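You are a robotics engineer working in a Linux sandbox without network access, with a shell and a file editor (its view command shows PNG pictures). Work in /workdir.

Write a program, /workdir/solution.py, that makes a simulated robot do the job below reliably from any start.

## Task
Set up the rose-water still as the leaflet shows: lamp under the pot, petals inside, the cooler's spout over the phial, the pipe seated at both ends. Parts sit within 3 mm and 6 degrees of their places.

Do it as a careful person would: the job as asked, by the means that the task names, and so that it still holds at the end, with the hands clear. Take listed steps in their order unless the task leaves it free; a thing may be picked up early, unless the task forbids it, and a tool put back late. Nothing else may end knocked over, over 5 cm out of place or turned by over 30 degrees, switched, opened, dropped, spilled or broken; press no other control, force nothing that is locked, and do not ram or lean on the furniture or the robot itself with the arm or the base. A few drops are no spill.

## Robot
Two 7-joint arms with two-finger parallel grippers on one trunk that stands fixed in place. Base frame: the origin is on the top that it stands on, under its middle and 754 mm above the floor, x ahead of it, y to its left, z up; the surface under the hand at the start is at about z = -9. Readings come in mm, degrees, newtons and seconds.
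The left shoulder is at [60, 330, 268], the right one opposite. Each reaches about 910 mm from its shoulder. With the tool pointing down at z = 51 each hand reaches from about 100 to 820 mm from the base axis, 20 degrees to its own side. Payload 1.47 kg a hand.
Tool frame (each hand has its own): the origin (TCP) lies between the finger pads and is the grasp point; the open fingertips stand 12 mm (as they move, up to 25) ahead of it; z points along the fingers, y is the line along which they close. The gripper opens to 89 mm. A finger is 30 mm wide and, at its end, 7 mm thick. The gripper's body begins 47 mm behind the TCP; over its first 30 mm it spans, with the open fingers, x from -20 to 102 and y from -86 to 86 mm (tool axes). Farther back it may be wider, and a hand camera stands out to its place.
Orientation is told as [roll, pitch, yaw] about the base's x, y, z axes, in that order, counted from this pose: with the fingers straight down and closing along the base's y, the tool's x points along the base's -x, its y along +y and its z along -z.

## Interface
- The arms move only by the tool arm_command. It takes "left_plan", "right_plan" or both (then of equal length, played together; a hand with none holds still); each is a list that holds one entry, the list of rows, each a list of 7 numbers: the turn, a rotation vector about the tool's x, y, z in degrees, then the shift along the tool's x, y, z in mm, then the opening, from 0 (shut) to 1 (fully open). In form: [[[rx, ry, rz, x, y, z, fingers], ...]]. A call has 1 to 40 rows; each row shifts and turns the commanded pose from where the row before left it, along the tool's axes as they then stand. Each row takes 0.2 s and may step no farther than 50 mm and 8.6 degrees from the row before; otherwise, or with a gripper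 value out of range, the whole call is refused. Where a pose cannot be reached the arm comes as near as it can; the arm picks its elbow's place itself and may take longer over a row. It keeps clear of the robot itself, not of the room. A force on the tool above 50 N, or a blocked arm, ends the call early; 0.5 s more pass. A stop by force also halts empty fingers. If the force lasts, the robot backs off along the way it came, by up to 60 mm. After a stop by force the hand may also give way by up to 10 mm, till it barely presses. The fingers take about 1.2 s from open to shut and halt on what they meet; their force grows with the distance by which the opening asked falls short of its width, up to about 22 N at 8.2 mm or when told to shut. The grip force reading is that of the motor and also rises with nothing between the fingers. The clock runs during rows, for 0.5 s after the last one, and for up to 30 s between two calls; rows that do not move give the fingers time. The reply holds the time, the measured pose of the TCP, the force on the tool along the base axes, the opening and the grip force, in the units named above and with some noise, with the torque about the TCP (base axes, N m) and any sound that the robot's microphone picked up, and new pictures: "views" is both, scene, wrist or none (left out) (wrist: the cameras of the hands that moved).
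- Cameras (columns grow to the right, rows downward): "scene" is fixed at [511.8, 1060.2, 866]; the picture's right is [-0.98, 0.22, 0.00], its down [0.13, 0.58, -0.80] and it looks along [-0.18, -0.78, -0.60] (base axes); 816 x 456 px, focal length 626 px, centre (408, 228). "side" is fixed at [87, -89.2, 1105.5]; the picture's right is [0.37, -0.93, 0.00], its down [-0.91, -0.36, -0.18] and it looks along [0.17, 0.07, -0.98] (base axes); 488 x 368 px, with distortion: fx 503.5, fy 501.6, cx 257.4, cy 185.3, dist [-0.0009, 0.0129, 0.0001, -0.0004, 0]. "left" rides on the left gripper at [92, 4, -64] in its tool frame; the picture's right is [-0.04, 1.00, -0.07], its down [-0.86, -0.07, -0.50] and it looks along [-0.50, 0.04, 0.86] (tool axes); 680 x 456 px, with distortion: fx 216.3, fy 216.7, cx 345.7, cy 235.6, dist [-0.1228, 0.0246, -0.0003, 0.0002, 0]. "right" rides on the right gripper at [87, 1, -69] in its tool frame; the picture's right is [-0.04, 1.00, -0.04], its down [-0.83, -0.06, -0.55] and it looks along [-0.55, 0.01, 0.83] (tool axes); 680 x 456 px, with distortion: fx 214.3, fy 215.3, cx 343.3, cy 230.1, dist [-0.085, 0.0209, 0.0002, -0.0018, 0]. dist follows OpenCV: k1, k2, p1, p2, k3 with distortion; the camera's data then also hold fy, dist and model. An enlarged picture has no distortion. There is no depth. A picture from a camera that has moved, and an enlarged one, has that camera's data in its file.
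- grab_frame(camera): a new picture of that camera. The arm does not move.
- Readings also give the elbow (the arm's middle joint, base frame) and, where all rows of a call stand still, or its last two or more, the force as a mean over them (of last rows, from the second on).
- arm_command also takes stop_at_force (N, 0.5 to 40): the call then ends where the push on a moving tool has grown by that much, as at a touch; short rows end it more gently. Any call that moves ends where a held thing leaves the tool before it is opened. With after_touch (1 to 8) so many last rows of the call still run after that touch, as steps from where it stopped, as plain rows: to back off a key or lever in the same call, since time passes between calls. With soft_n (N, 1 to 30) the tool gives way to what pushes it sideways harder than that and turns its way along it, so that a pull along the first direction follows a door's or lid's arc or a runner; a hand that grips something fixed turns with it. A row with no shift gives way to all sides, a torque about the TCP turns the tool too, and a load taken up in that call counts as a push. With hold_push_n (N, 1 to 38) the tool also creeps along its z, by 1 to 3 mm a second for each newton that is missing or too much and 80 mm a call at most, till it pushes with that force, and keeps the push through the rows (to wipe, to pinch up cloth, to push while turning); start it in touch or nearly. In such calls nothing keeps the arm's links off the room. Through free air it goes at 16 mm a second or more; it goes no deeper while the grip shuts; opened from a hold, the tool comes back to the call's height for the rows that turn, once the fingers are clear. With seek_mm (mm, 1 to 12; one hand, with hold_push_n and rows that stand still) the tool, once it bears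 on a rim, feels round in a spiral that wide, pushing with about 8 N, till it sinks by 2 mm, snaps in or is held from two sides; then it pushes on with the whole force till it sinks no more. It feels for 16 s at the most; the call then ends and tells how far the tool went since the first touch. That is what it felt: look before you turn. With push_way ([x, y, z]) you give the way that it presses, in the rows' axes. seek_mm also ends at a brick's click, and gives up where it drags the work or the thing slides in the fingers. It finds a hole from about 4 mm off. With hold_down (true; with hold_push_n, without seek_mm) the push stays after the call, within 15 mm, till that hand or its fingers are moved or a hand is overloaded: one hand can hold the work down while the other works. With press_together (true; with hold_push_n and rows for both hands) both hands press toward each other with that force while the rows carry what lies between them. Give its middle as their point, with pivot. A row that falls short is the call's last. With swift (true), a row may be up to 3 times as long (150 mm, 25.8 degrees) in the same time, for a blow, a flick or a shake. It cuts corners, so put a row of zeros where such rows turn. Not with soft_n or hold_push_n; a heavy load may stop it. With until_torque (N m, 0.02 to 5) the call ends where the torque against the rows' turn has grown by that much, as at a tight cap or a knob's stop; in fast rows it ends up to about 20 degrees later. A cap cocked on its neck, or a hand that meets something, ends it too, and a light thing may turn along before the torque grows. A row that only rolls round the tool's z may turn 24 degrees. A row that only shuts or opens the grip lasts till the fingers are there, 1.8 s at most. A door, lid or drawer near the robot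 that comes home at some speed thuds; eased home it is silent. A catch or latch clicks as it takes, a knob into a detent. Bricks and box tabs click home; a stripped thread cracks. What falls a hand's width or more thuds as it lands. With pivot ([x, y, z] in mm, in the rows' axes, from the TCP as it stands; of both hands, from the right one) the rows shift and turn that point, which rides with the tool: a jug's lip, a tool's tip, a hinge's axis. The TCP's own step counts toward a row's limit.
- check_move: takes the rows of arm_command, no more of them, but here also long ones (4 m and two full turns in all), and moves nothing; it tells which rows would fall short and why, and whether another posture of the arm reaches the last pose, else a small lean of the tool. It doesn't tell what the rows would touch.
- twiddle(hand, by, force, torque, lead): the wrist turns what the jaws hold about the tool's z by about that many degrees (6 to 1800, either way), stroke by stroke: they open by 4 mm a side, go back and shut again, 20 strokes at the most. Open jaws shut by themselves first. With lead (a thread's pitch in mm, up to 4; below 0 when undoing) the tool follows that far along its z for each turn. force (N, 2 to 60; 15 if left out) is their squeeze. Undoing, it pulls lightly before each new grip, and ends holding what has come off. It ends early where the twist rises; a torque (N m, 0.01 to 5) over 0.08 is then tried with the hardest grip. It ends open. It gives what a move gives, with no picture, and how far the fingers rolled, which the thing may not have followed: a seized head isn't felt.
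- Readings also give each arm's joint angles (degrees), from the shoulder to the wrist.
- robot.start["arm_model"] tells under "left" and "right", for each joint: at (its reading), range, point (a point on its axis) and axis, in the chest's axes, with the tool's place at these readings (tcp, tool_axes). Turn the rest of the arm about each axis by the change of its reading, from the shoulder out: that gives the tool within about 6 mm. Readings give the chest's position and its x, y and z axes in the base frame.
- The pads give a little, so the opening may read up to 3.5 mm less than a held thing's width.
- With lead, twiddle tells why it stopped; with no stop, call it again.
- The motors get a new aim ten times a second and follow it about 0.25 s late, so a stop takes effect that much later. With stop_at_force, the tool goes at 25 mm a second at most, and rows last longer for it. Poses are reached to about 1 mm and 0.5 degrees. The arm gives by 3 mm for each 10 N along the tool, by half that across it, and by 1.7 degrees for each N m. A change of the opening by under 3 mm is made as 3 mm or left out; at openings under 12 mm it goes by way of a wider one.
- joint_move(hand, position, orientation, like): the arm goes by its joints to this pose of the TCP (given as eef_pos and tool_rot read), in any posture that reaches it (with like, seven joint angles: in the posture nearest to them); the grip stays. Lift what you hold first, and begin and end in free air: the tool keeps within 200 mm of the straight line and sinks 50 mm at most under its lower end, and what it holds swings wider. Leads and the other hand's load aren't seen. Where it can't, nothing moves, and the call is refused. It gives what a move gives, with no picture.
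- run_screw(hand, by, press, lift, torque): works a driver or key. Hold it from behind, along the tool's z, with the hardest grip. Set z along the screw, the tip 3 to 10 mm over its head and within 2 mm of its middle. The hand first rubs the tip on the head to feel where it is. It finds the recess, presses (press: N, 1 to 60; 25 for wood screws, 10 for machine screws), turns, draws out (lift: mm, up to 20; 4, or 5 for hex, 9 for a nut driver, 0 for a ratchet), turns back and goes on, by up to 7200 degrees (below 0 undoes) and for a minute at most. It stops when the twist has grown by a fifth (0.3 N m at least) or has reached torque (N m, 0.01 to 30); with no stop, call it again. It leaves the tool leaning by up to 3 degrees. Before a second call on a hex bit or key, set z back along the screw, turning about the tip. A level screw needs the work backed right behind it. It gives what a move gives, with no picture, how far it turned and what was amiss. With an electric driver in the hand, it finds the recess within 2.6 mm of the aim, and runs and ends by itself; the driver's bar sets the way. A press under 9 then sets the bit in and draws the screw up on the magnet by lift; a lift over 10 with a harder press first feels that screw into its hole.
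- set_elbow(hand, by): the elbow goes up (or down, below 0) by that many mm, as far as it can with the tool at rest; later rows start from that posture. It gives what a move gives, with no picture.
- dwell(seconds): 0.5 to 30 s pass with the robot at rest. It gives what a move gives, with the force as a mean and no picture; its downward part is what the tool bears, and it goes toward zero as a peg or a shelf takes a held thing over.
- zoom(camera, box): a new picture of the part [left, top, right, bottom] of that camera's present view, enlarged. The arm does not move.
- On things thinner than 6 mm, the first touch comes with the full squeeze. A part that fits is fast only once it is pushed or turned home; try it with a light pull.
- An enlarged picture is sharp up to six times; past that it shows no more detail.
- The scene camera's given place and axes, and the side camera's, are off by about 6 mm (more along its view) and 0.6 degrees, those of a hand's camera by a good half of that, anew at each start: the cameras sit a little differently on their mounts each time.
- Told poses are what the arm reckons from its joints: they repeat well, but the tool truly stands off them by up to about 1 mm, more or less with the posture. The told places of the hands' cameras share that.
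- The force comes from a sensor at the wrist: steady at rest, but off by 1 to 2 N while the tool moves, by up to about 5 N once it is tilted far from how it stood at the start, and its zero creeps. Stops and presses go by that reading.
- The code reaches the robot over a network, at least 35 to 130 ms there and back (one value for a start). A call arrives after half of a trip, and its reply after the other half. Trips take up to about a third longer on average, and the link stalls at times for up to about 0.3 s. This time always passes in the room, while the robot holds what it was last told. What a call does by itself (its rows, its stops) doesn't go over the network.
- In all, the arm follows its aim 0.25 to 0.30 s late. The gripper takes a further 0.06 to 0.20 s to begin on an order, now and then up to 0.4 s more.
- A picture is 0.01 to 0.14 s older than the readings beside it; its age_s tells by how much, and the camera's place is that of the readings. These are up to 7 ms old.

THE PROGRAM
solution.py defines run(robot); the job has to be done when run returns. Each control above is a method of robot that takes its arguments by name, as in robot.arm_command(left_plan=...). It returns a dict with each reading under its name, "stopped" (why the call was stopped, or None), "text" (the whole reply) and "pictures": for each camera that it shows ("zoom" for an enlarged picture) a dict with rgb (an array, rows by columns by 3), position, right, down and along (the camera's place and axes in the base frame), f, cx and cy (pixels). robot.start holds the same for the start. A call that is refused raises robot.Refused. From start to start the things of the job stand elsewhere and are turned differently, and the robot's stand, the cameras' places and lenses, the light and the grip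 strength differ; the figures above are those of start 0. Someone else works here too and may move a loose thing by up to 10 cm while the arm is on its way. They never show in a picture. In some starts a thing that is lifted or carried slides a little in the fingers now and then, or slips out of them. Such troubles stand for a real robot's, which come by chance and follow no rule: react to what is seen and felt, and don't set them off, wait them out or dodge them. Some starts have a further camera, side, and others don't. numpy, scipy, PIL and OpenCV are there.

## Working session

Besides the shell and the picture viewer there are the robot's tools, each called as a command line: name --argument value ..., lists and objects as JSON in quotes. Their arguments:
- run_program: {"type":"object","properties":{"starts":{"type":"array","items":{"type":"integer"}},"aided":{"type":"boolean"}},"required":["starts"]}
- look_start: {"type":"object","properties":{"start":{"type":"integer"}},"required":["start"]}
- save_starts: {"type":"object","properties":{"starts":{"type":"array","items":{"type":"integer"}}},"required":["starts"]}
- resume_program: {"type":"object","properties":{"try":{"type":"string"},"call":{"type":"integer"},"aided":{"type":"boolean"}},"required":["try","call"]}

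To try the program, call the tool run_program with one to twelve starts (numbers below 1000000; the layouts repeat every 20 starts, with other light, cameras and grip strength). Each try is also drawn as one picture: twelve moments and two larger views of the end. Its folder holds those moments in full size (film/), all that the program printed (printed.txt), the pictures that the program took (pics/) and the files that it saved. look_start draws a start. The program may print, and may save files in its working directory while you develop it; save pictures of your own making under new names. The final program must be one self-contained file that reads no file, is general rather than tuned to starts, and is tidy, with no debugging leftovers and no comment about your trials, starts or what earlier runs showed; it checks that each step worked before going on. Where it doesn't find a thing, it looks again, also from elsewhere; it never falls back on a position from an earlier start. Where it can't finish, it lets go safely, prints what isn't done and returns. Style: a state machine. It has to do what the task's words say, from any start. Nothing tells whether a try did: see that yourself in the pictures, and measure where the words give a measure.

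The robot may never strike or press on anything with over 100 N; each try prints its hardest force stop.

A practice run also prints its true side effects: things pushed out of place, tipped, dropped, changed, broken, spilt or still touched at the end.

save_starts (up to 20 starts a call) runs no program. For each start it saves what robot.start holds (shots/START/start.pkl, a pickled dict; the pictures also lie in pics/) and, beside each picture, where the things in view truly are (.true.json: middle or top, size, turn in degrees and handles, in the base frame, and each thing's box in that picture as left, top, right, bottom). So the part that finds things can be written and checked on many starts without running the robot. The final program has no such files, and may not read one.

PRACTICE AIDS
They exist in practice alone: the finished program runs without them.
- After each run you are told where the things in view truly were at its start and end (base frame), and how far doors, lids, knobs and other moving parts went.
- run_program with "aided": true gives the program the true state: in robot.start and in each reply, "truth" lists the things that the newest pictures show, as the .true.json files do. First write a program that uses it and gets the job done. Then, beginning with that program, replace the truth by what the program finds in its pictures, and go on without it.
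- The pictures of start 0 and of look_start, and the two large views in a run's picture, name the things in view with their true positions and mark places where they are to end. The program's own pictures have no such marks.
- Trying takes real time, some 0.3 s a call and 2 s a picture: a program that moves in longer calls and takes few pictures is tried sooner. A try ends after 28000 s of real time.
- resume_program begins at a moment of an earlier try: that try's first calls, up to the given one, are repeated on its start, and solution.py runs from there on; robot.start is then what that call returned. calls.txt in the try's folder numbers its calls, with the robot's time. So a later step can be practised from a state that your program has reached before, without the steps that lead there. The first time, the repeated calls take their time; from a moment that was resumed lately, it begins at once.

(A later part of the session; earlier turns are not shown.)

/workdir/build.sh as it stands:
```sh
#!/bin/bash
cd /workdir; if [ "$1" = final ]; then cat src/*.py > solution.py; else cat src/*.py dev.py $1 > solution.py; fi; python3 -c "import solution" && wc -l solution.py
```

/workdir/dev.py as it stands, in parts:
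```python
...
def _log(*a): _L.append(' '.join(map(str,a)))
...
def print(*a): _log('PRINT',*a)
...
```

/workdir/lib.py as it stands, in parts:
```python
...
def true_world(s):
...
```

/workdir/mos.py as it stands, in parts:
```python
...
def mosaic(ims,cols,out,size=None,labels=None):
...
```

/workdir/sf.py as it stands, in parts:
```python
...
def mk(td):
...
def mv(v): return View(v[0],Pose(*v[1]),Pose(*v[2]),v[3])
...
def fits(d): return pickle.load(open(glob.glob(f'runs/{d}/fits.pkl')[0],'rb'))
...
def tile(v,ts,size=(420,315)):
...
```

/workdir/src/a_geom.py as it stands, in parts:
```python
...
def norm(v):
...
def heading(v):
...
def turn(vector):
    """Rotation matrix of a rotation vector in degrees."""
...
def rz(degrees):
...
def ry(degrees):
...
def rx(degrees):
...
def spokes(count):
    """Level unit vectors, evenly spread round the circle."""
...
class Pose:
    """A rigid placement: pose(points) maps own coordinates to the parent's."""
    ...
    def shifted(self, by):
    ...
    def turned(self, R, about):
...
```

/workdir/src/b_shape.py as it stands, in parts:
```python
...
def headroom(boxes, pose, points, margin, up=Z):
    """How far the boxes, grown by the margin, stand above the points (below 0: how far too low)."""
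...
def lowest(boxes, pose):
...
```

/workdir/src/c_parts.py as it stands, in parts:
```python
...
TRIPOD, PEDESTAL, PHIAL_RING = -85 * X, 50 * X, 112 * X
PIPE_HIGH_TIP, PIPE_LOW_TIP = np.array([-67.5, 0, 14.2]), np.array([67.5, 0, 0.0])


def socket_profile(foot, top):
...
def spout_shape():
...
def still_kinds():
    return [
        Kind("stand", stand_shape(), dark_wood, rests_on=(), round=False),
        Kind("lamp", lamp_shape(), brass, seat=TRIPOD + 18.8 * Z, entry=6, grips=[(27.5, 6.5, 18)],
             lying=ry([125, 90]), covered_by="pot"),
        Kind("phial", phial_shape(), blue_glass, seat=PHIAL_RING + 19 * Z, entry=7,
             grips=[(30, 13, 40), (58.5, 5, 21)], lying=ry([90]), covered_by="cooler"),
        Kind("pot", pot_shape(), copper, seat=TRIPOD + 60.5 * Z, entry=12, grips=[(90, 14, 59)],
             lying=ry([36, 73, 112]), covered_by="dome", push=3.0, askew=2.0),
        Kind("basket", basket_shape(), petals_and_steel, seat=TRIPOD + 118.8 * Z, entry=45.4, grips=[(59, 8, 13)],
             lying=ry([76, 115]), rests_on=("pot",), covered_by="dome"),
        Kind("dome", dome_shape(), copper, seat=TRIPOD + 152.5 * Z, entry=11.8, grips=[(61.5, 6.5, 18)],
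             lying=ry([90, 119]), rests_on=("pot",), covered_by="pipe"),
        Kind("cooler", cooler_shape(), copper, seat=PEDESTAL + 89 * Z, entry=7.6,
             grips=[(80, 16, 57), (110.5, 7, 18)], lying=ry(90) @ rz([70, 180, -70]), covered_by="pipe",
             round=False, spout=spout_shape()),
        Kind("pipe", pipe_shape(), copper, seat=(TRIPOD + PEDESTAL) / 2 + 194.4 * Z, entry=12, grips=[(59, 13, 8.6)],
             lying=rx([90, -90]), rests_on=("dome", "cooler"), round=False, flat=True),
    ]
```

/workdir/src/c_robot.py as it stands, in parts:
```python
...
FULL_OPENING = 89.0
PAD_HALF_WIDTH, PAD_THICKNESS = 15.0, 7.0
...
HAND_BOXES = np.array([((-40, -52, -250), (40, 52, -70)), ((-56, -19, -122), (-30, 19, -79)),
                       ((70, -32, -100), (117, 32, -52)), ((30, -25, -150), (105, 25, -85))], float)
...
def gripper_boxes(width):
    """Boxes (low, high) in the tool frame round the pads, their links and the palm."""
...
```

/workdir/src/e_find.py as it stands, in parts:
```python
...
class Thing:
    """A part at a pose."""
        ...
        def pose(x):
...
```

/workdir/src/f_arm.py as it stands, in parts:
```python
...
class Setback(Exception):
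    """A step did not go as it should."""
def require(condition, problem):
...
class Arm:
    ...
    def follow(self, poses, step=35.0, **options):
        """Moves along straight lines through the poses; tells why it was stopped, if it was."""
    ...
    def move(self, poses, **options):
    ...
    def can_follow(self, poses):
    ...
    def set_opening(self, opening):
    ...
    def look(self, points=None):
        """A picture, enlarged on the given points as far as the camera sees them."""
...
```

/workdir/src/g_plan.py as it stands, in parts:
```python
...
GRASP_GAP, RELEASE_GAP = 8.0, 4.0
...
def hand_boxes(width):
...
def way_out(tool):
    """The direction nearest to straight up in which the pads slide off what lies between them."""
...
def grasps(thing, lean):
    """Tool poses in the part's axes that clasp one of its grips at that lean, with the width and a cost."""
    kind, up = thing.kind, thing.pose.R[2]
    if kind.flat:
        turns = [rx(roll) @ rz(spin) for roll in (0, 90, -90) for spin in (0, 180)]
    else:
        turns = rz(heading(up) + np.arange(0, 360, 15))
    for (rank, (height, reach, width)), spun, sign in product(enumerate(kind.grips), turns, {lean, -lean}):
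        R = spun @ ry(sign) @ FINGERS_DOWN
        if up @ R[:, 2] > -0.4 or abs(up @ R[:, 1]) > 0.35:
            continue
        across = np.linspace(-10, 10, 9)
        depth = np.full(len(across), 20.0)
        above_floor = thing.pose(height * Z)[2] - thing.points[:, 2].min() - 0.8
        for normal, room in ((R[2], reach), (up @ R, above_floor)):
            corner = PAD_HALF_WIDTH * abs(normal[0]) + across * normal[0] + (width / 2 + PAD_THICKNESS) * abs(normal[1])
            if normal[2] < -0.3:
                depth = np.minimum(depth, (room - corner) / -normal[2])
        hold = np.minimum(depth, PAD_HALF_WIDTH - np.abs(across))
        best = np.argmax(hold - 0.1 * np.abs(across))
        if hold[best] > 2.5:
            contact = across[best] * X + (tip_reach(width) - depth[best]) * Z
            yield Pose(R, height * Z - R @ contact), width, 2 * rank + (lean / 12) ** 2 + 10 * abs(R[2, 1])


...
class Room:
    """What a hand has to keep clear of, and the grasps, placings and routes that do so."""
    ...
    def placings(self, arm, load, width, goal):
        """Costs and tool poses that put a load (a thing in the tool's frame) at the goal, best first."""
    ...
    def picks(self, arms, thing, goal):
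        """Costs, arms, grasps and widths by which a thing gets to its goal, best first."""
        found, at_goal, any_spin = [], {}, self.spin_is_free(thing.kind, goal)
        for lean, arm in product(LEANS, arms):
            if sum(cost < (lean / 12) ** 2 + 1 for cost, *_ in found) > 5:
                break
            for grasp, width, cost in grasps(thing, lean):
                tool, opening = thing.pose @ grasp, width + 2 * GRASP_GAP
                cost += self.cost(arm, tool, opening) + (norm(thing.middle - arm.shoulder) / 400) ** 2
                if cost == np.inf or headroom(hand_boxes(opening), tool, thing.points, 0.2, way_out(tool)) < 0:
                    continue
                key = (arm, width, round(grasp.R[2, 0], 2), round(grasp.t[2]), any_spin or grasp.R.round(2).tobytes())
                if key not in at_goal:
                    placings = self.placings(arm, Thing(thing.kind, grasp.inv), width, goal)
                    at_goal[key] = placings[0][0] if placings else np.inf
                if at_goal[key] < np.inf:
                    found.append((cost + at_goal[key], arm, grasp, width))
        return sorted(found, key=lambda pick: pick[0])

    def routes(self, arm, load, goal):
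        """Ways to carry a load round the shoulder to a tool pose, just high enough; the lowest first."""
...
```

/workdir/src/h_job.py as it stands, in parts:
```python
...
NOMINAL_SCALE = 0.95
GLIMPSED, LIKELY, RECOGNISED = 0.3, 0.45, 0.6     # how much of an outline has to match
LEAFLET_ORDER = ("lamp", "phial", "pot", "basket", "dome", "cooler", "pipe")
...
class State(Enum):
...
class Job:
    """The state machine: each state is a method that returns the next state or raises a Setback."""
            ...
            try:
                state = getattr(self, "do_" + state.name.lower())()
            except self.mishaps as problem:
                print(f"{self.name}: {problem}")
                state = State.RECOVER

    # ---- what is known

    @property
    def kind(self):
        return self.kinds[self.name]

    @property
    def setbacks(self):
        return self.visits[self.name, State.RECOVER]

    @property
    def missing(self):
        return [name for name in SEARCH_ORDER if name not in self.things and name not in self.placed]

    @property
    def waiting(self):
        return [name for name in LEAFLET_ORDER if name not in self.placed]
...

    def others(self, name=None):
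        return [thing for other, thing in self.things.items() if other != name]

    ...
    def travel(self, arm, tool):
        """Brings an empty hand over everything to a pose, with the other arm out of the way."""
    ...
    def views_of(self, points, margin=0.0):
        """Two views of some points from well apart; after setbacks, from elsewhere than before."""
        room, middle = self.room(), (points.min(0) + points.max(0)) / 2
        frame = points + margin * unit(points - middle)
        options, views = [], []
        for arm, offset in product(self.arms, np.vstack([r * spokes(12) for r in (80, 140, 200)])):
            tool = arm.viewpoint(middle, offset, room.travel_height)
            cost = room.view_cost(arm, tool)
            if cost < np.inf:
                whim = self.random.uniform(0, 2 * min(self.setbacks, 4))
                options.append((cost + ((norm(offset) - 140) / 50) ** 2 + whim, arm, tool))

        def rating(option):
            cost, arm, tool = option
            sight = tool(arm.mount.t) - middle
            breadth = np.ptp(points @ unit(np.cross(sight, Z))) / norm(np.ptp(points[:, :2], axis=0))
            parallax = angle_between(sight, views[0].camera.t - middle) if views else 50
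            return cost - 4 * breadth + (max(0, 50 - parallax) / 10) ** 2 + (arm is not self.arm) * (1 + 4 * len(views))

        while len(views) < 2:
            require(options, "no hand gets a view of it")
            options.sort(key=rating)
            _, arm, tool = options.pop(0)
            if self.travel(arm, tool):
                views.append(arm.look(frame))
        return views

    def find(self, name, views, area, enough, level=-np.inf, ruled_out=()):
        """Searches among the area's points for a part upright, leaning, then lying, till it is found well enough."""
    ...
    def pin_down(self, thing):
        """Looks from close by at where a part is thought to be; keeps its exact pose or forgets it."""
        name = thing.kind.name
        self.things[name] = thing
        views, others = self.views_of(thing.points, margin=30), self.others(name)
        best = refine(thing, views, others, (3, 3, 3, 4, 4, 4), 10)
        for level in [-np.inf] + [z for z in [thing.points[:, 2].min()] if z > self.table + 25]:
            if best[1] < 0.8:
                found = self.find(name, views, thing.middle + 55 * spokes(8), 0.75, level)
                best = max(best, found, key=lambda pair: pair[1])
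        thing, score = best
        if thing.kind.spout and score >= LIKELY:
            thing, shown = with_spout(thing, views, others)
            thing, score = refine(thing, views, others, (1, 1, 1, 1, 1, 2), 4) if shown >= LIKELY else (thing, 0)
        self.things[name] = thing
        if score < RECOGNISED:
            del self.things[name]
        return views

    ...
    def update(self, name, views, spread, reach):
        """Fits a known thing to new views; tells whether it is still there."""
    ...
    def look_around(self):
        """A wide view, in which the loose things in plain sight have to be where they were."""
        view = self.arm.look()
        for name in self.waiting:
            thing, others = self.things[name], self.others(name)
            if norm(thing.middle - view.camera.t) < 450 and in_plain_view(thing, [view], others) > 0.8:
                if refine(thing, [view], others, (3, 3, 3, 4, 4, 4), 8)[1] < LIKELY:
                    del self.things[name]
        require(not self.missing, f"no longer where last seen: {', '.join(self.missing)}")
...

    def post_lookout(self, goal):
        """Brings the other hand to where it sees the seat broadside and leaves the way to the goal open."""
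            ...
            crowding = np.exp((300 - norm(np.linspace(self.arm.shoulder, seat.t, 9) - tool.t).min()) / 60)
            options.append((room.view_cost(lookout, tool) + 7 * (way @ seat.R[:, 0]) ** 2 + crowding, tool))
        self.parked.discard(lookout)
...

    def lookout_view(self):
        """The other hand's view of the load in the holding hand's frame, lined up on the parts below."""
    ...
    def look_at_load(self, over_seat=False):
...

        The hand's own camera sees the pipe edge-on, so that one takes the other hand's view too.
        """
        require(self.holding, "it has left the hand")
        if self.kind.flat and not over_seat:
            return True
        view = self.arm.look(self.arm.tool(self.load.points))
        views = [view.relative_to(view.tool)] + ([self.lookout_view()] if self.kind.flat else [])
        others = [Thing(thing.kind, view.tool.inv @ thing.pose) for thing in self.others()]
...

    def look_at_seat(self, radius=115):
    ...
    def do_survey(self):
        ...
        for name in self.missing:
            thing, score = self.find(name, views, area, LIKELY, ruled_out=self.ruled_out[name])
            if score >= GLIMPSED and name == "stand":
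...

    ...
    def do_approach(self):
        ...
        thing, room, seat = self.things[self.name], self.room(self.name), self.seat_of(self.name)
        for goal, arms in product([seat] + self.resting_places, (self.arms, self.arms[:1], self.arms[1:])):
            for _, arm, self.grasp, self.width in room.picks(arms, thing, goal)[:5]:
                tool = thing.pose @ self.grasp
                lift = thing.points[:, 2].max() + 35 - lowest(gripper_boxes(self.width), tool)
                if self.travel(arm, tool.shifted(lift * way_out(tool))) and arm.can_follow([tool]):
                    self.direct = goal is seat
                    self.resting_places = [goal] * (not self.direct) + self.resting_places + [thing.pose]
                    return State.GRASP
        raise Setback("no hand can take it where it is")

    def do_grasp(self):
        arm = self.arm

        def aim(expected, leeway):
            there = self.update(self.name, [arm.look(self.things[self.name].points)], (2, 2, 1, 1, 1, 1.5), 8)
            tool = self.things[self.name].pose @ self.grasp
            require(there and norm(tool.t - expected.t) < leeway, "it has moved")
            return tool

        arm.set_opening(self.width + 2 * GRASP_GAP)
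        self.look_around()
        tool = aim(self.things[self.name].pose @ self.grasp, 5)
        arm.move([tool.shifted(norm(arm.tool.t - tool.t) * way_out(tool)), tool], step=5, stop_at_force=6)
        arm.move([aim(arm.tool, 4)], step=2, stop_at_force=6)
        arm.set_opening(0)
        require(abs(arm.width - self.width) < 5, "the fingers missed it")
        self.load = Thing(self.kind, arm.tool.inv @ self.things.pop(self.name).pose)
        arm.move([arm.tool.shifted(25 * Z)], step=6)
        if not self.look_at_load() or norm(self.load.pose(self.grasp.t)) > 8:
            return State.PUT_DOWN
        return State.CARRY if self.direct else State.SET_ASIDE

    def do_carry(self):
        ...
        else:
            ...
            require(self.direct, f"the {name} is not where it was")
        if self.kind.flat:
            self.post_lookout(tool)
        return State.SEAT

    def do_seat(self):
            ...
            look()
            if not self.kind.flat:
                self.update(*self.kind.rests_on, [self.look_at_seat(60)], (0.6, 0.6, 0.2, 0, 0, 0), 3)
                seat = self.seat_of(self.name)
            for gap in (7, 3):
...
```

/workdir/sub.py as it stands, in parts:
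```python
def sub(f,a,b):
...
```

View /workdir/w/m.png

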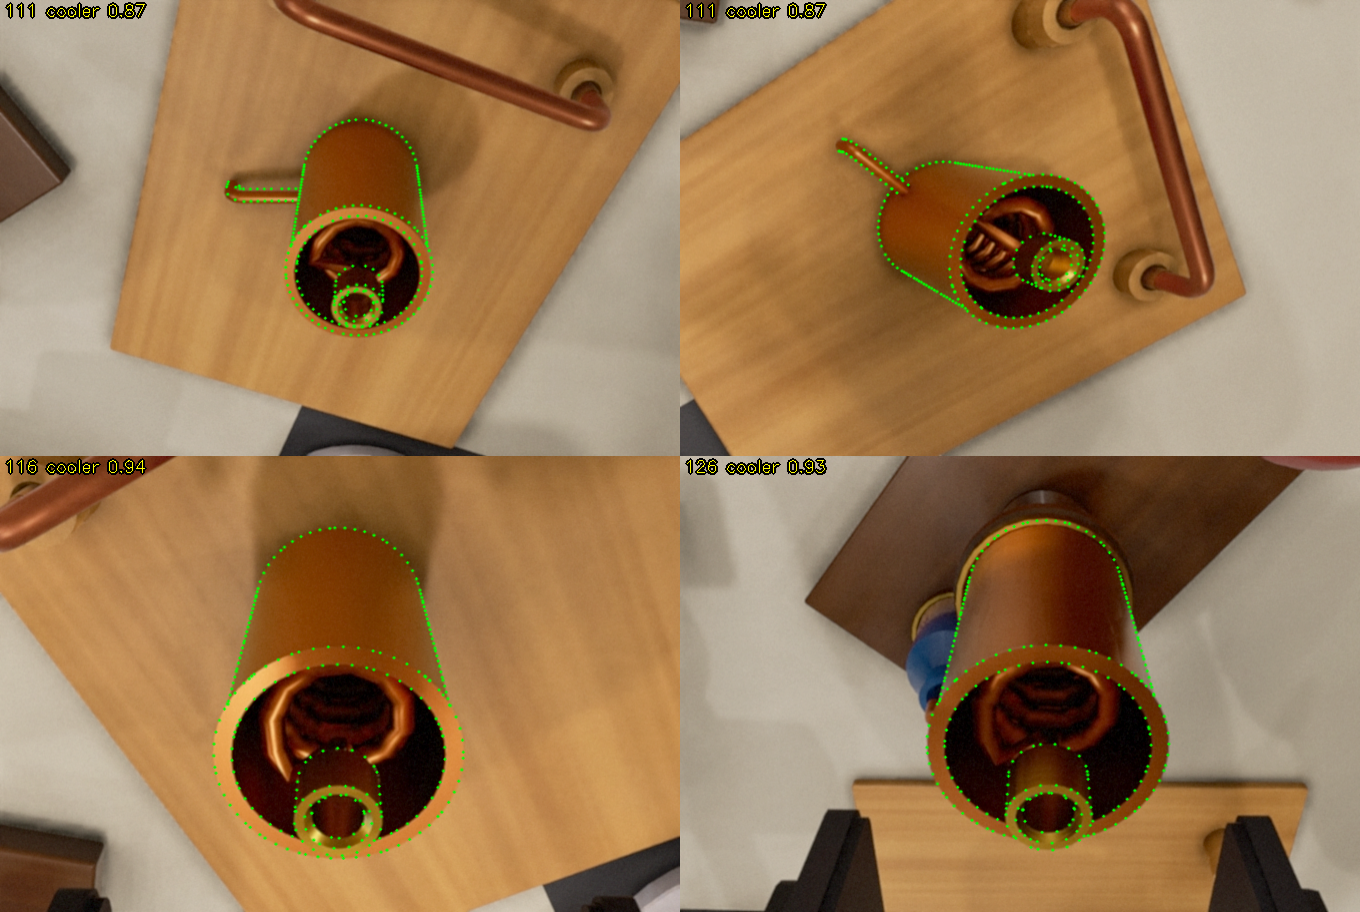

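```bash
cd /workdir && export OMP_NUM_THREADS=1 && cat > w/sp.py <<'E'
import sys; sys.path.insert(0,'/workdir')
from sf import *
F=fits('020_start68'); ims=[]
for k in (111,128):
    f=F[k]; t=mk(f[1])
    for v in f[2]:
        v=mv(v); sp=Thing(replace(t.kind,shape=t.kind.spout),t.pose)
        ims.append(tile(v,[(sp,(0,255,0))]))
mosaic(ims,2,'w/m.png')
E
python3 w/sp.py; cat src/b_shape.py
```

```text
# ---------------------------------------------------------------- shapes

SKIN_SPACING = 6.0


def box_crossings(boxes, points, ray):
    """Box by box (low, high): how many ray lengths from each point its line enters and leaves."""
    ray = np.where(np.abs(ray) < 1e-9, 1e-9, ray)
    for low, high in boxes:
        a, b = ((low - points) / ray).T, ((high - points) / ray).T
        yield reduce(np.maximum, np.minimum(a, b)), reduce(np.minimum, np.maximum(a, b))


def behind_boxes(boxes, points, eye):
    hidden = np.zeros(len(points), bool)
    for enter, leave in box_crossings(boxes, points, eye - points):
        hidden |= (enter < leave) & (leave > 0) & (enter < 1)
    return hidden


def headroom(boxes, pose, points, margin, up=Z):
    """How far the boxes, grown by the margin, stand above the points (below 0: how far too low)."""
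    crossings = box_crossings(boxes + [[-margin], [margin]], pose.inv(points), up @ pose.R)
    return min(enter[enter < leave].min(initial=np.inf) for enter, leave in crossings)


def lowest(boxes, pose):
    return pose.t[2] + (boxes * pose.R[2]).min(1).sum(1).min()


class Shape:
    """A solid of turned pieces, tubes and boxes that knows which edges it shows to an eye."""

    def __init__(self, spacing):
        self.spacing = spacing
        self.cones = np.zeros((0, 11))    # origin, axis, r1, z1, r2, z2, weight
        self.edges = np.zeros((0, 14))    # point, tangent, two face normals, two weights
        self.skin = np.zeros((0, 3))
        self.boxes = []

    def scaled(self, scale):
        shape = Shape(self.spacing)
        shape.cones = self.cones * np.repeat([scale, 1, scale, 1], [3, 3, 4, 1])
        shape.edges = self.edges * np.repeat([scale, 1], [3, 11])
        shape.skin = self.skin * scale
        shape.boxes = [(low * scale, high * scale) for low, high in self.boxes]
        return shape

    def add_edge(self, points, tangents, n1, n2, crease, weight):
        columns = [np.broadcast_to(c, (len(points), np.shape(c)[-1]))
                   for c in (points, tangents, n1, n2, [crease * weight, weight])]
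        self.edges = np.vstack([self.edges, np.hstack(columns)])

    def lathe(self, profile, at=(0, 0, 0), axis=Z, weight=1.0):
        """The profile runs out, up and in as (radius, height, how well that crease shows)."""
        profile, at = np.array(profile, float), np.array(at, float)
        upright = turn_onto(Z, axis)
        steps = unit(np.diff(profile[:, :2], axis=0))
        normals = np.c_[steps[:, 1], -steps[:, 0]]
        self.cones = np.vstack([self.cones] + [np.r_[at, axis, a[:2], b[:2], weight]
                                               for a, b in zip(profile, profile[1:])])
        for (r, z, crease), n1, n2 in zip(profile[1:], normals, normals[1:]):
            out = spokes(max(12, 2 * np.pi * r / self.spacing)) @ upright.T
            self.add_edge(at + r * out + z * axis, np.cross(axis, out),
                          n1[0] * out + n1[1] * axis, n2[0] * out + n2[1] * axis, crease, weight)
        for a, b in zip(profile[:, :2], profile[1:, :2]):
            for r, z in np.linspace(a, b, int(norm(b - a) / SKIN_SPACING) + 2):
                ring = r * spokes(max(6, 2 * np.pi * r / SKIN_SPACING)) + z * Z
                self.skin = np.vstack([self.skin, at + ring @ upright.T])
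        self.skin = np.unique(self.skin.round(2), axis=0)
        return self

    def tube(self, path, radius, weight=1.0):
        path = np.array(path, float)
        for a, b in zip(path, path[1:]):
            self.lathe([(radius, 0, 0), (radius, norm(b - a), 0)], a, unit(b - a), weight)
        return self

    def line(self, a, b, n1, n2, crease=1.0, weight=1.0):
        a, b = np.array(a, float), np.array(b, float)
        count = int(norm(b - a) / self.spacing + 0.63)
        share = (np.arange(count)[:, None] + 0.5) / count
        self.add_edge(a + share * (b - a), unit(b - a), n1, n2, crease, weight)
        return self

    def slab(self, length, width, height):
        half = np.array([length, width, 0]) / 2
        self.boxes.append((-half, half + height * Z))
        self.skin = np.vstack([self.skin, -half, half, grid(-half, half, SKIN_SPACING) + height * Z])
        for out, along in ((X, Y), (-X, Y), (Y, X), (-Y, X)):
            a, b = (out - along) * half, (out + along) * half
            self.line(a + height * Z, b + height * Z, out, Z, crease=0.2)
            self.line(a, b, out, -Z, crease=0, weight=0.5)
        return self

    def hides(self, points, eye):
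        origin, axis = self.cones[:, :3], self.cones[:, 3:6]
        r1, z1, r2, z2 = self.cones[:, 6:10].T
        dr, dz = r2 - r1, np.where(np.abs(z2 - z1) < 0.01, 0.01, z2 - z1)
        ray = points - eye
        eye_z, ray_z = dot(eye - origin, axis), ray @ axis.T
        r0, growth = r1 + dr / dz * (eye_z - z1), dr / dz * ray_z
        a = dot(ray, ray)[:, None] - ray_z ** 2 - growth ** 2
        b = ray @ (eye - origin).T - eye_z * ray_z - r0 * growth
        c = dot(eye - origin, eye - origin) - eye_z ** 2 - r0 ** 2
        hidden = behind_boxes(self.boxes, points, eye)
        with np.errstate(invalid="ignore", divide="ignore"):
            root = np.sqrt(b * b - a * c)
            for t in ((-b - root) / a, (-b + root) / a):
                share = (eye_z + t * ray_z - z1) / dz
                hidden |= ((t > 0) & (t < 1) & (share >= 0) & (share <= 1)).any(1)
        return hidden

    def flanks(self, eye):
        """Where the sight lines graze the cones: points, tangents, normals and weights."""
        origin, axis = self.cones[:, :3], self.cones[:, 3:6]
        r1, z1, r2, z2, weight = self.cones[:, 6:].T
        length = np.hypot(r2 - r1, z2 - z1)
        nr, nz = (z2 - z1) / length, (r1 - r2) / length
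        eye_z = dot(eye - origin, axis)
        side = eye - origin - eye_z[:, None] * axis
        cos = (nr * r1 + nz * (z1 - eye_z)) / (nr * norm(side) + 1e-12)
        counts = np.where(np.abs(cos) < 1, np.maximum(1, length / self.spacing + 0.63), 0).astype(int)
        i = np.repeat(np.arange(len(counts)), counts)
        share = (np.arange(len(i)) - (np.cumsum(counts) - counts)[i] + 0.5) / counts[i]
        sin = np.r_[np.sqrt(1 - cos[i] ** 2), -np.sqrt(1 - cos[i] ** 2)][:, None]
        i, share = np.r_[i, i], np.r_[share, share][:, None]
        out = cos[i, None] * unit(side)[i] + sin * np.cross(axis, unit(side))[i]
        a = origin[i] + r1[i, None] * out + z1[i, None] * axis[i]
        b = origin[i] + r2[i, None] * out + z2[i, None] * axis[i]
        return a + share * (b - a), unit(b - a), nr[i, None] * out + nz[i, None] * axis[i], weight[i]

    def outline(self, eye, most):
        """Up to so many points on the visible edges, with their tangents and weights."""
        point, tangent, n1, n2 = (self.edges[:, k:k + 3] for k in (0, 3, 6, 9))
        faces = (dot(eye - point, n1) > 0).astype(int) + (dot(eye - point, n2) > 0)
        weight = np.choose(faces, [0, self.edges[:, 13], self.edges[:, 12]])
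        point, tangent, normal, weight = (np.concatenate(pair) for pair in zip(
            (point, tangent, unit(n1 + n2), weight), self.flanks(eye)))
        keep = np.flatnonzero(weight > 0)
        keep = keep[~self.hides(point[keep] + 0.15 * normal[keep], eye)]
        if len(keep) > most:
            keep = keep[np.linspace(0, len(keep) - 1, most).astype(int)]
        return point[keep], tangent[keep], weight[keep]
```

View /workdir/w/m.png

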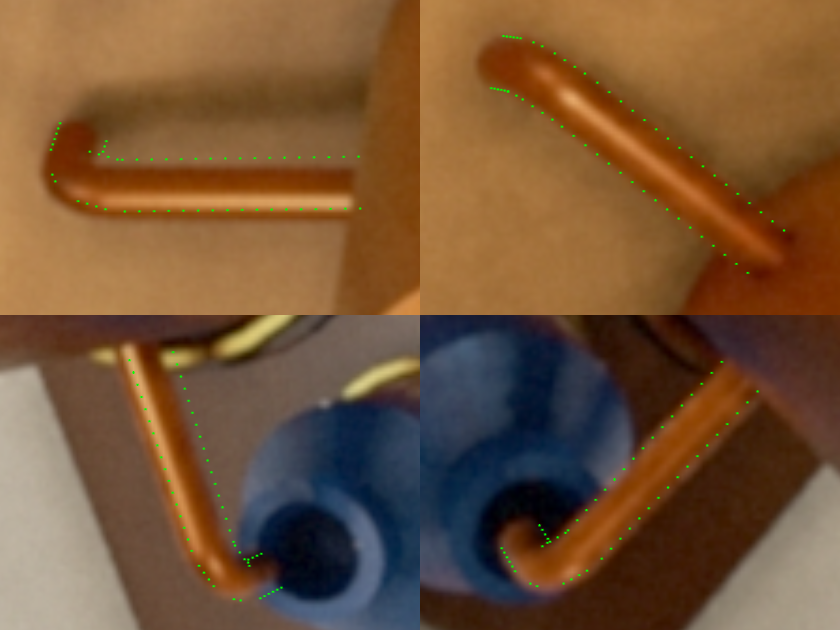

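```bash
cd /workdir && for d in runs/01[689]_* runs/020_*; do echo -n "$d "; awk '/== GRASP cooler/{f=1} /== CHECK cooler/{f=0} f' $d/log.txt | grep -E "cooler 1 .*tilt 1[67]" | awk '{printf "%s ", $NF}'; echo -n " | "; awk '/== GRASP cooler/{f=1} /== CHECK cooler/{f=0} f' $d/log.txt | grep -E "cooler 1 .*tilt 1[678]" | head -1 | sed -E 's/.*dx \[(.*)\]  at.*/\1/' | awk '{printf "%s ", $6}'; grep "seated cooler" $d/log.txt | sed -n 3p | sed -E 's/.*\[(.*)\]$/\1/' | awk '{printf "| %s ", $3}'; grep VERDICT $d/log.txt | grep -o "cooler:[^ ]*"; done
```

```text
runs/016_start62 -94.1 -94.1 -94.2 -94.2 -94.3 -94.3  | 0.07 | 0.71 cooler:0.5/0
runs/016_start72 175.2 175.2 175.2 175.2 175.2 175.2 175.1 175.1  | -0.76 | -0.47 cooler:0.4/0
runs/016_start74 23.7 23.7 22.0 21.9 21.9 21.9  | -0.06 | 1.09 cooler:1.2/1
runs/016_start75 3.8 3.8 3.7 3.7 3.9 3.9  | 0.1 | -0.3 cooler:0.7/1
runs/018_start61 68.2 68.1 71.0 71.0 71.3 71.3  | 0.46 | -0.28 cooler:1.8/1
runs/018_start63 -151.2 -151.2 -151.4 -151.3 -151.4 -151.4  | -0.63 | -0.09 cooler:1.9/0
runs/018_start76 6.4 6.4 6.2 6.2 6.1 6.1  | 0.33 | -0.31 cooler:1.5/2
runs/019_start64 -119.2 -119.2 -119.3 -119.3 -119.4 -119.4  | -0.02 | 0.39 cooler:0.7/0
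runs/019_start81  | runs/020_start65 -33.6 -33.6 -32.6 -32.6 -32.6 -32.6  | -0.17 | 0.18 cooler:0.9/0
runs/020_start67 -97.0 -97.0 -97.3 -97.3 -97.4 -97.4  | -0.4 | 0.11 cooler:1.1/0
runs/020_start68 -140.5 -140.5 -140.6 -140.5 -140.6 -140.6  | -0.24 | -3.87 cooler:2.2/4
runs/020_start70 41.5 41.5 41.4 41.4 41.5 41.5  | -0.13 | -0.8 cooler:0.6/0
runs/020_start71 161.3 161.3 161.3 161.3 161.3 161.3  | 0.01 | -0.03 cooler:0.4/0
runs/020_start73 -109.6 -109.6 -110.1 -110.1 -110.1 -110.1  | 0.06 | -1.18 cooler:0.7/1
runs/020_start77 -155.8 -155.8 -155.7 -155.7 -155.8 -155.8  | -0.02 | 1.87 cooler:0.9/1
runs/020_start78 -112.1 -112.1 -112.5 -112.5 -112.5 -112.5  | 0.05 | -1.14 cooler:1.5/1
runs/020_start79 83.6 83.6 84.0 84.0 84.0 84.0  | -0.4 | 0.68 cooler:1.1/0
runs/020_start80 -43.9 -43.9 -44.2 -44.2  | -0.33 | -0.25 cooler:1.2/1
runs/020_start86 -150.8 -150.8 -150.8 -150.8 -150.8 -150.8  | -0.43 | -0.55 cooler:1.6/0
runs/020_start89 62.2 62.2 62.5 62.5 62.5 62.5  | 0.1 | 0.7 cooler:0.9/0awk: fatal: cannot open file `runs/019_start81/log.txt' for reading: No such file or directory
awk: fatal: cannot open file `runs/019_start81/log.txt' for reading: No such file or directory
grep: runs/019_start81/log.txt: No such file or directory
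grep: runs/019_start81/log.txt: No such file or directory
```

```bash
cd /workdir && export OMP_NUM_THREADS=1 && python3 w/full.py 020_start86 37 45 46; python3 - <<'E'
from sf import *
F=fits('020_start86'); f=F[46]; v=mv(f[2][0]); print(v.tool.R.round(2), v.tool.t, v.width)
print('lowest grip',[round(lowest(b[None],v.tool),1) for b in gripper_boxes(v.width)], 'hand',[round(lowest(b[None],v.tool),1) for b in HAND_BOXES])
for o in f[3]: print(o[0],o[2].round())
E
```

```text
[[ 0.21  0.97 -0.15]
 [ 0.58  0.    0.81]
 [ 0.78 -0.26 -0.56]] [ 218.59 -347.91   28.71] 54.8
lowest grip [np.float64(-4.2), np.float64(2.2), np.float64(13.3), np.float64(18.7), np.float64(19.2), np.float64(18.9), np.float64(11.7), np.float64(21.7), np.float64(33.0), np.float64(33.9), np.float64(45.6), np.float64(54.5), np.float64(20.7)] hand [np.float64(23.5), np.float64(24.5), np.float64(104.8), np.float64(93.8)]
stand [214. 131.  -5.]
pot [371. 533.  -0.]
cooler [ 301. -103.    3.]
dome [303. 345.   2.]
basket [209. 386.   4.]
pipe [ 403. -160.    1.]
lamp [213.  48.  14.]
```

View /workdir/w/m.png

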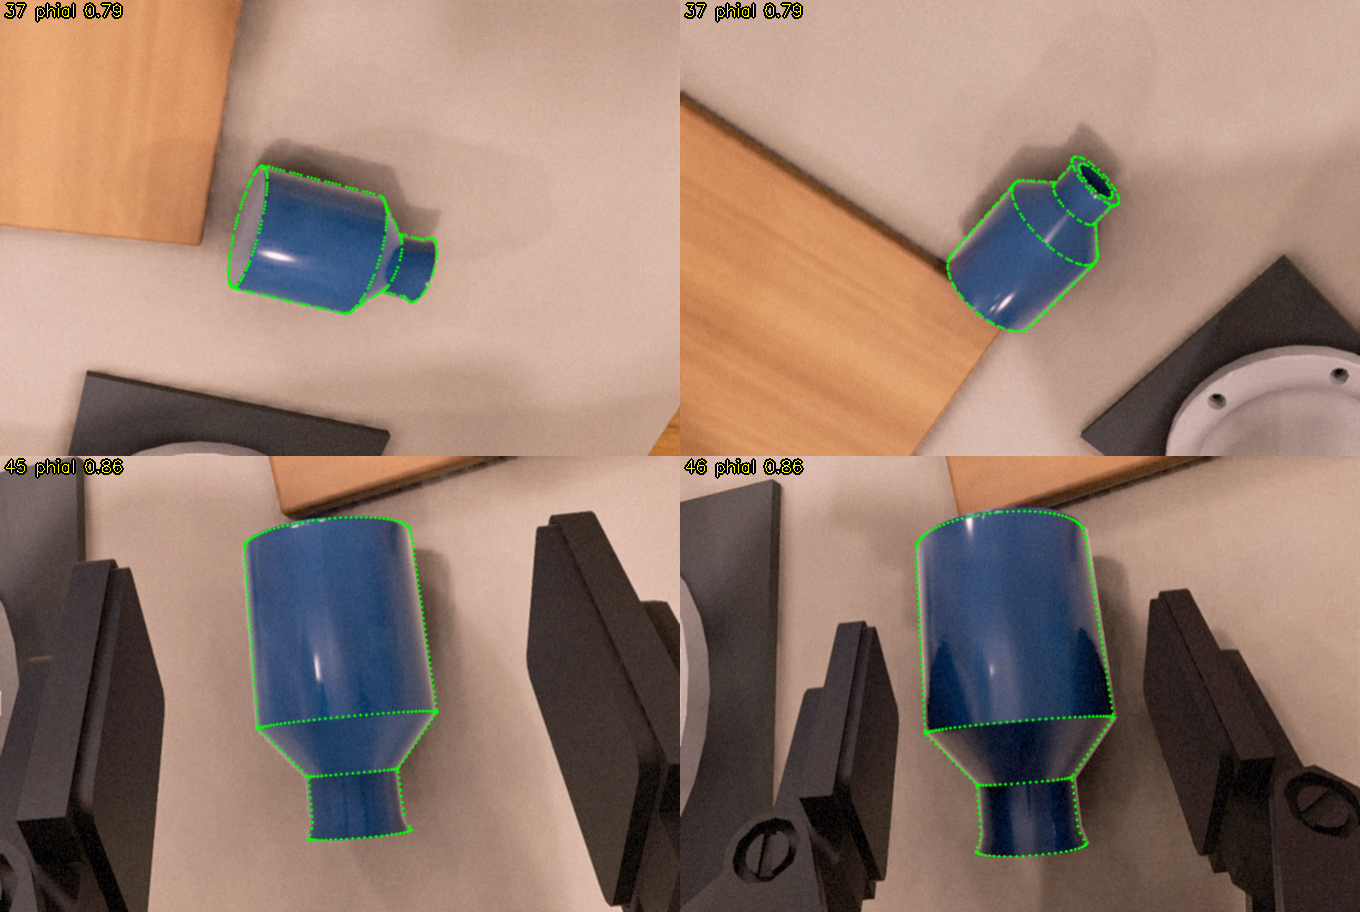

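```bash
cd /workdir && cat sub.py && python3 - <<'E'
from sub import sub
sub('plan','''        turns = [rx(roll) @ rz(spin) for roll in (0, 90, -90) for spin in (0, 180)]''',
'''        turns = [ry(PIPE_FALL * bool(roll)) @ rx(roll) @ rz(spin) for roll in (0, 90, -90) for spin in (0, 180)]''')
sub('plan','''        above_floor = thing.pose(height * Z)[2] - thing.points[:, 2].min() - 0.8
        for normal, room in ((R[2], reach), (up @ R, above_floor)):
            corner = PAD_HALF_WIDTH * abs(normal[0]) + across * normal[0] + (width / 2 + PAD_THICKNESS) * abs(normal[1])
''','''        above_floor = 0.85 * (thing.pose(height * Z)[2] - thing.points[:, 2].min())
        for normal, room in ((R[2], reach), (up @ R, above_floor)):
            corner = across * normal[0] + np.abs(normal[:2]) @ (PAD_HALF_WIDTH, width / 2 + GRASP_GAP + PAD_THICKNESS)
''')
sub('plan','''            yield Pose(R, height * Z - R @ contact), width, 2 * rank + (lean / 12) ** 2 + 10 * abs(R[2, 1])''',
'''            spout_hidden = bool(kind.spout) and R[0] @ (X - Z) < 0
            yield Pose(R, height * Z - R @ contact), width, 2 * rank + (lean / 12) ** 2 + 10 * abs(R[2, 1]) + 5 * spout_hidden''')
sub('parts','''PIPE_HIGH_TIP, PIPE_LOW_TIP = np.array([-67.5, 0, 14.2]), np.array([67.5, 0, 0.0])
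''','''PIPE_HIGH_TIP, PIPE_LOW_TIP = np.array([-67.5, 0, 14.2]), np.array([67.5, 0, 0.0])
PIPE_FALL = 6.0           # degrees by which its straight run slopes down to the cooler
''')
sub('parts','''             round=False, spout=spout_shape()),''','''             askew=3.0, round=False, spout=spout_shape()),''')
sub('job','''    @property
    def other_arm(self):''','''    @property
    def edge_on(self):
        """Whether the load is flat and shows the hand's own camera only its edge."""
        return self.kind.flat and abs(self.load.pose.R[1, 1]) > 0.7

    @property
    def other_arm(self):''')
sub('job','''    def others(self, name=None):''','''    def whim(self):
        """A chance cost that grows with the setbacks, so that a choice that fails is not made for ever."""
        return self.random.uniform(0, 2 * min(self.setbacks, 4))

    def others(self, name=None):''')
sub('job','''                whim = self.random.uniform(0, 2 * min(self.setbacks, 4))
                options.append((cost + ((norm(offset) - 140) / 50) ** 2 + whim, arm, tool))''','''                options.append((cost + ((norm(offset) - 140) / 50) ** 2 + self.whim(), arm, tool))''')
sub('job','''+ 7 * (way @ seat.R[:, 0]) ** 2 + crowding, tool))''','''+ 7 * (way @ seat.R[:, 0]) ** 2 + crowding + self.whim(), tool))''')
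sub('job','''        The hand's own camera sees the pipe edge-on, so that one takes the other hand's view too.''','''        A load that is seen edge-on takes the other hand's view too, which is to be had only over the seat.''')
sub('job','''        if self.kind.flat and not over_seat:''','''        if self.edge_on and not over_seat:''')
sub('job','''([self.lookout_view()] if self.kind.flat else [])''','''([self.lookout_view()] if self.edge_on else [])''')
sub('job','''        if self.kind.flat:
            self.post_lookout(tool)''','''        if self.edge_on:
            self.post_lookout(tool)''')
sub('job','''            if not self.kind.flat:
                self.update(*self.kind.rests_on, [self.look_at_seat(60)], (0.6, 0.6, 0.2, 0, 0, 0), 3)
''','''            if not self.edge_on:
                view = self.look_at_seat(90 if self.kind.flat else 60)
                for name in self.kind.rests_on:
                    self.update(name, [view], (0.6, 0.6, 0.2, 0, 0, 0), 3)
''')
sub('job','''            thing, score = self.find(name, views, area, LIKELY, ruled_out=self.ruled_out[name])''',
'''            thing, score = self.find(name, views, area, CERTAIN if self.setbacks else LIKELY, ruled_out=self.ruled_out[name])''')
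sub('job','''GLIMPSED, LIKELY, RECOGNISED = 0.3, 0.45, 0.6     # how''','''GLIMPSED, LIKELY, RECOGNISED, CERTAIN = 0.3, 0.45, 0.6, 0.75     # how''')
sub('job','''thing.middle + 55 * spokes(8), 0.75, level)''','''thing.middle + 55 * spokes(8), CERTAIN, level)''')
sub('job','''            for _, arm, self.grasp, self.width in room.picks(arms, thing, goal)[:5]:''',
'''            picks = sorted(room.picks(arms, thing, goal), key=lambda pick: pick[0] + self.whim())
            for _, arm, self.grasp, self.width in picks[:5]:''')
sub('plan','''        """Costs, arms, grasps and widths by which a thing gets to its goal, best first."""''','''        """Costs, arms, grasps and widths by which a thing gets to its goal."""''')
sub('plan','''        return sorted(found, key=lambda pick: pick[0])''','''        return found''')
sub('job','''        def aim(expected, leeway):
            there = self.update(self.name, [arm.look(self.things[self.name].points)], (2, 2, 1, 1, 1, 1.5), 8)
            tool = self.things[self.name].pose @ self.grasp
            require(there and norm(tool.t - expected.t) < leeway, "it has moved")
            return tool

        arm.set_opening(self.width + 2 * GRASP_GAP)
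        self.look_around()
        tool = aim(self.things[self.name].pose @ self.grasp, 5)
        arm.move([tool.shifted(norm(arm.tool.t - tool.t) * way_out(tool)), tool], step=5, stop_at_force=6)
        arm.move([aim(arm.tool, 4)], step=2, stop_at_force=6)
''','''        arm.set_opening(self.width + 2 * GRASP_GAP)
        self.look_around()
        for step in (5, 2):
            thing = self.things[self.name]
            there = self.update(self.name, [arm.look(thing.points)], (2, 2, 1, 1, 1, 1.5), 8)
            tool = self.things[self.name].pose @ self.grasp
            require(there and norm(tool.t - thing.pose(self.grasp.t)) < 5, "it has moved")
            lined_up = tool.shifted((arm.tool.t - tool.t) @ way_out(tool) * way_out(tool))
            if arm.follow([lined_up, tool], step=step, stop_at_force=6):
                require(norm(arm.tool.t - tool.t) < 5, "the fingers have met something on their way")
                arm.move([arm.tool.shifted(way_out(tool))])
''')
sub('job','''    def do_grasp(self):
        arm = self.arm

''','''    def do_grasp(self):
        """Closes in on the part with a fresh look before each stage, takes it and lifts it."""
        arm = self.arm
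''')
sub('job','''(3, 3, 3, 4, 4, 4), 8)[1] < LIKELY:
                    del''','''(3, 3, 3, 4, 4, 4), 8)[1] < 0.38:
                    del''')
E
./build.sh; cat w/tplan.py; for d in runs/01[689]_* runs/020_*; do grep -B6 "no longer where last" $d/log.txt | grep -E "fit.* 1 q 0\.[0-4]" | cut -c1-60; done 2>/dev/null
```

```text
def sub(f,a,b):
    f='/workdir/'+f if '/' in f or f=='dev.py' else __import__('glob').glob(f'/workdir/src/*_{f}.py')[0]
    s=open(f).read(); assert s.count(a)==1,(f,a,s.count(a)); open(f,'w').write(s.replace(a,b))
1776 solution.py
import sys; sys.path.insert(0,'.')
from lib import *
for s in map(int,sys.argv[1:]):
    arms,K,W,T=true_world(s); st=W['stand'].pose; o=f'{s:2d}'; t0=time.time()
    if s==6: W['phial']=Thing(K['phial'],Pose(rz(-90)@ry(90),(215,-335+31,st.t[2]+19.5)))
    for n in list(K)[1:]:
        goal=st@Pose(t=K[n].seat)
        if n in W:
            room=Room([t for m,t in W.items() if m!=n],arms,st.t[2])
            P=room.picks(arms,W[n],goal)
            if P: c,a,g,w=P[0]; o+=f' |{n} {a.name[0]} c{c:.1f} L{np.degrees(np.arcsin(g.R[2,0])):.0f}'+(f' w{w:.0f}' if len(K[n].grips)>1 else '')
            else: o+=f' |{n} NONE r{min(norm((W[n].middle-a.shoulder)[:2]) for a in arms):.0f}'
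        W[n]=Thing(K[n],goal)
    print(o,f'{time.time()-t0:.0f}s')
  fit#30 phial 1 q 0.44 dx [-1.33  1.97 -0.66  3.74  3.63  0
  fit#38 phial 1 q 0.44 dx [-2.02  0.69 -0.73  0.12  5.13  0
  fit#28 phial 1 q 0.03 dx [-0.09  1.11  0.65  0.25 -1.11 -0
  fit#63 basket 1 q 0.16 dx [-2.89 -1.77  0.86 -1.25  1.59  
```

```bash
cd /workdir && export OMP_NUM_THREADS=1 && sed -i 's/8)\[1\] < 0.38:/8)[1] < GLIMPSED:/' src/h_job.py && cat > w/tpipe.py <<'E'
import sys; sys.path.insert(0,'.')
from lib import *
for s in map(int,sys.argv[1:]):
    arms,K,W,T=true_world(s); st=W['stand'].pose; o=f'{s:2d} stand {st.t.round()} yaw {heading(st.R[:,0]):.0f}'; t0=time.time()
    for n in list(K)[1:-1]: W[n]=Thing(K[n],st@Pose(t=K[n].seat))
    goal=st@Pose(t=K['pipe'].seat); room=Room([t for m,t in W.items() if m!='pipe'],arms,st.t[2])
    for roll in (90,-90):
        th=Thing(K['pipe'],Pose(rx(roll),(300,300,st.t[2]+5))); o+=' |'
        for a in arms:
            cs=[]
            for g,w,c in grasps(th,0):
                P=room.placings(a,Thing(th.kind,g.inv),w,goal); cs.append(f'{P[0][0]:.1f}' if P else '-')
            o+=f' {a.name[0]}:'+','.join(cs)
    print(o)
E
python3 w/tpipe.py $(seq 0 19)
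```

```text
 0 stand [229. -32.  -9.] yaw 23 | l:-,- r:2.9,2.1 | l:-,- r:2.4,1.7
 1 stand [256. 149.  -9.] yaw -4 | l:1.7,1.0 r:-,- | l:1.0,0.4 r:3.3,2.5
 2 stand [278. -35.  -4.] yaw -174 | l:-,- r:4.8,4.9 | l:2.1,2.5 r:-,-
 3 stand [236.  65.  -7.] yaw 166 | l:0.5,1.1 r:-,- | l:1.6,2.1 r:-,-
 4 stand [327.  74.  -7.] yaw 161 | l:0.7,1.4 r:2.8,3.4 | l:1.3,1.9 r:-,-
 5 stand [321.   4.  -8.] yaw 156 | l:1.3,2.3 r:-,- | l:1.7,2.2 r:-,-
 6 stand [214. 130.  -5.] yaw 89 | l:1.1,1.6 r:5.7,4.8 | l:0.5,0.9 r:2.2,1.0
 7 stand [291. 122.  -2.] yaw -143 | l:-,- r:1.8,2.5 | l:-,- r:-,-
 8 stand [272.  41.  -0.] yaw -128 | l:-,- r:1.2,1.9 | l:-,- r:-,11.6
 9 stand [ 260. -180.   -3.] yaw 6 | l:5.7,2.8 r:1.0,0.4 | l:-,- r:1.4,0.8
10 stand [362.  17.  -1.] yaw 106 | l:2.1,2.7 r:3.4,2.6 | l:-,- r:-,-
11 stand [336.  88.  -1.] yaw -156 | l:-,- r:3.9,3.4 | l:2.7,3.0 r:-,-
12 stand [255. -40.  -1.] yaw -92 | l:2.0,0.8 r:0.6,1.3 | l:2.4,1.6 r:2.9,3.4
13 stand [243. -17.  -5.] yaw -118 | l:-,- r:0.9,1.5 | l:4.6,3.8 r:1.0,1.6
14 stand [251.  82.  -2.] yaw 81 | l:1.7,2.2 r:2.8,2.0 | l:0.5,1.1 r:1.8,0.8
15 stand [277.  94.  -6.] yaw -14 | l:2.0,1.3 r:-,- | l:1.2,0.5 r:-,-
16 stand [297.  35.  -4.] yaw 4 | l:3.6,3.5 r:-,- | l:-,- r:2.5,2.2
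17 stand [257. -91.  -5.] yaw 163 | l:-,- r:-,- | l:4.1,4.0 r:-,-
18 stand [197. -23. -10.] yaw 118 | l:4.5,5.1 r:3.1,3.0 | l:1.1,1.6 r:1.6,0.7
19 stand [275. -44.  -7.] yaw -90 | l:3.4,2.1 r:0.6,1.4 | l:3.1,2.3 r:2.6,3.1
```

```bash
cd /workdir && for d in runs/01[2-9]_* runs/020_*; do [ -f $d/log.txt ] && grep -A8 -E "^PRINT.*(left the tool|left the hand)" $d/log.txt | grep TRUTH | head -2 | sed "s|^|${d#runs/}|" | cut -c1-130; done; python3 - <<'E'
from sub import sub
sub('job','''        for goal, arms in product([seat] + self.resting_places, (self.arms, self.arms[:1], self.arms[1:])):
            picks = sorted(room.picks(arms, thing, goal), key=lambda pick: pick[0] + self.whim())
            for _, arm, self.grasp, self.width in picks[:5]:
                tool = thing.pose @ self.grasp
                lift = thing.points[:, 2].max() + 35 - lowest(gripper_boxes(self.width), tool)
                if self.travel(arm, tool.shifted(lift * way_out(tool))) and arm.can_follow([tool]):
                    self.direct = goal is seat
                    self.resting_places = [goal] * (not self.direct) + self.resting_places + [thing.pose]
                    return State.GRASP
''','''        handy = (place for place in self.resting_places if room.picks(self.arms, Thing(self.kind, place), seat))
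        for goal in chain([seat], handy, self.resting_places):
            for arms in (self.arms, self.arms[:1], self.arms[1:]):
                picks = sorted(room.picks(arms, thing, goal), key=lambda pick: pick[0] + self.whim())
                for _, arm, self.grasp, self.width in picks[:5]:
                    tool = thing.pose @ self.grasp
                    lift = thing.points[:, 2].max() + 35 - lowest(gripper_boxes(self.width), tool)
                    if self.travel(arm, tool.shifted(lift * way_out(tool))) and arm.can_follow([tool]):
                        self.direct = goal is seat
                        self.resting_places = [goal] * (not self.direct) + self.resting_places + [thing.pose]
                        return State.GRASP
''')
E
head -24 src/a_geom.py
```

```text
013_start75  TRUTH onion dome [297.0, 332.0, 36.0] -> [298.0, 348.0, 36.0] yaw 148.0 tilt 0 size [56.0, 56.0, 65.0]
016_start74  TRUTH copper still pot [329.0, 455.0, 56.0] -> [334.0, 452.0, 56.0] yaw 98.0 tilt 0 size [104.0, 102.0, 97.0]
018_start63  TRUTH petal basket [293.0, 316.0, 35.0] -> [300.0, 186.0, 20.0] yaw -145.0 tilt 76 size [49.0, 49.0, 64.0]
018_start76  TRUTH petal basket [273.0, 322.0, 36.0] -> [141.0, 115.0, 22.0] yaw -31.0 tilt 76 size [48.0, 48.0, 64.0]
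020_start70  TRUTH onion dome [359.0, 282.0, 39.0] -> [337.0, 215.0, 37.0] yaw 91.0 tilt 19 size [55.0, 55.0, 64.0]
020_start78  TRUTH swan-neck pipe [384.0, -331.0, 32.0] -> [308.0, -352.0, 3.0] yaw -64.0 tilt 91 size [139.0, 10.0, 68.0]
from collections import Counter
from contextlib import suppress
from copy import copy
from dataclasses import dataclass, replace
from enum import Enum, auto
from functools import cached_property, reduce
from itertools import cycle, islice, product
from typing import Callable

import cv2
import numpy as np
from scipy.spatial import Delaunay, cKDTree
from scipy.spatial.transform import Rotation

# ---------------------------------------------------------------- geometry

X, Y, Z = np.eye(3)
FINGERS_DOWN = np.diag([-1.0, 1.0, -1.0])


def unit(v):
    v = np.asarray(v, float)
    return v / np.maximum(np.linalg.norm(v, axis=-1, keepdims=True), 1e-12)
```

```bash
cd /workdir && sed -i 's/^from itertools import cycle, islice, product/from itertools import chain, cycle, islice, product/' src/a_geom.py && cat > drop.py <<'E'


# ======== practice only: let go of parts in mid-carry, to exercise the recovery
_DROP=set('lamp phial pot basket dome cooler pipe'.split()); _rng=[]
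_co=Job.carry_over
def _drop(s,tool,**k):
    if s.name in _DROP and s.direct:
        if not _rng: _rng.append(np.random.default_rng(int(abs(s.things['stand'].pose.t[:2]).sum()*100)))
        r=_rng[0]; arm=s.arm
        route=next((x[:-1] for x in s.room().routes(arm,s.load,tool) if arm.can_follow(x[:-1])),None)
        if route:
            _DROP.discard(s.name); pts=cKDTree(s.room().things[:,:2])
            ok=[i for i,p in enumerate(route) if pts.query(p(s.load.points)[:,:2])[0].min()>25] or [0]
            arm.move(route[:r.choice(ok)+1],step=30)
            a=r.uniform(0,360); mid=arm.tool(s.load.middle)
            p=arm.tool.turned(turn(rz(a)@X*r.uniform(15,40)),mid).shifted(8*Z)
            if arm.can_follow([p]) and headroom(hand_boxes(FULL_OPENING),p,s.room().points,8)>0: arm.move([p])
            _log('  DROP',s.name,mid)
            arm.set_opening(min(arm.width+35,89)); arm.follow([arm.tool.shifted(50*Z)]); arm.set_opening(0)
            raise Setback('DROPPED')
    return _co(s,tool,**k)
Job.carry_over=_drop
E
./build.sh drop.py
```

```text
1800 solution.py
```

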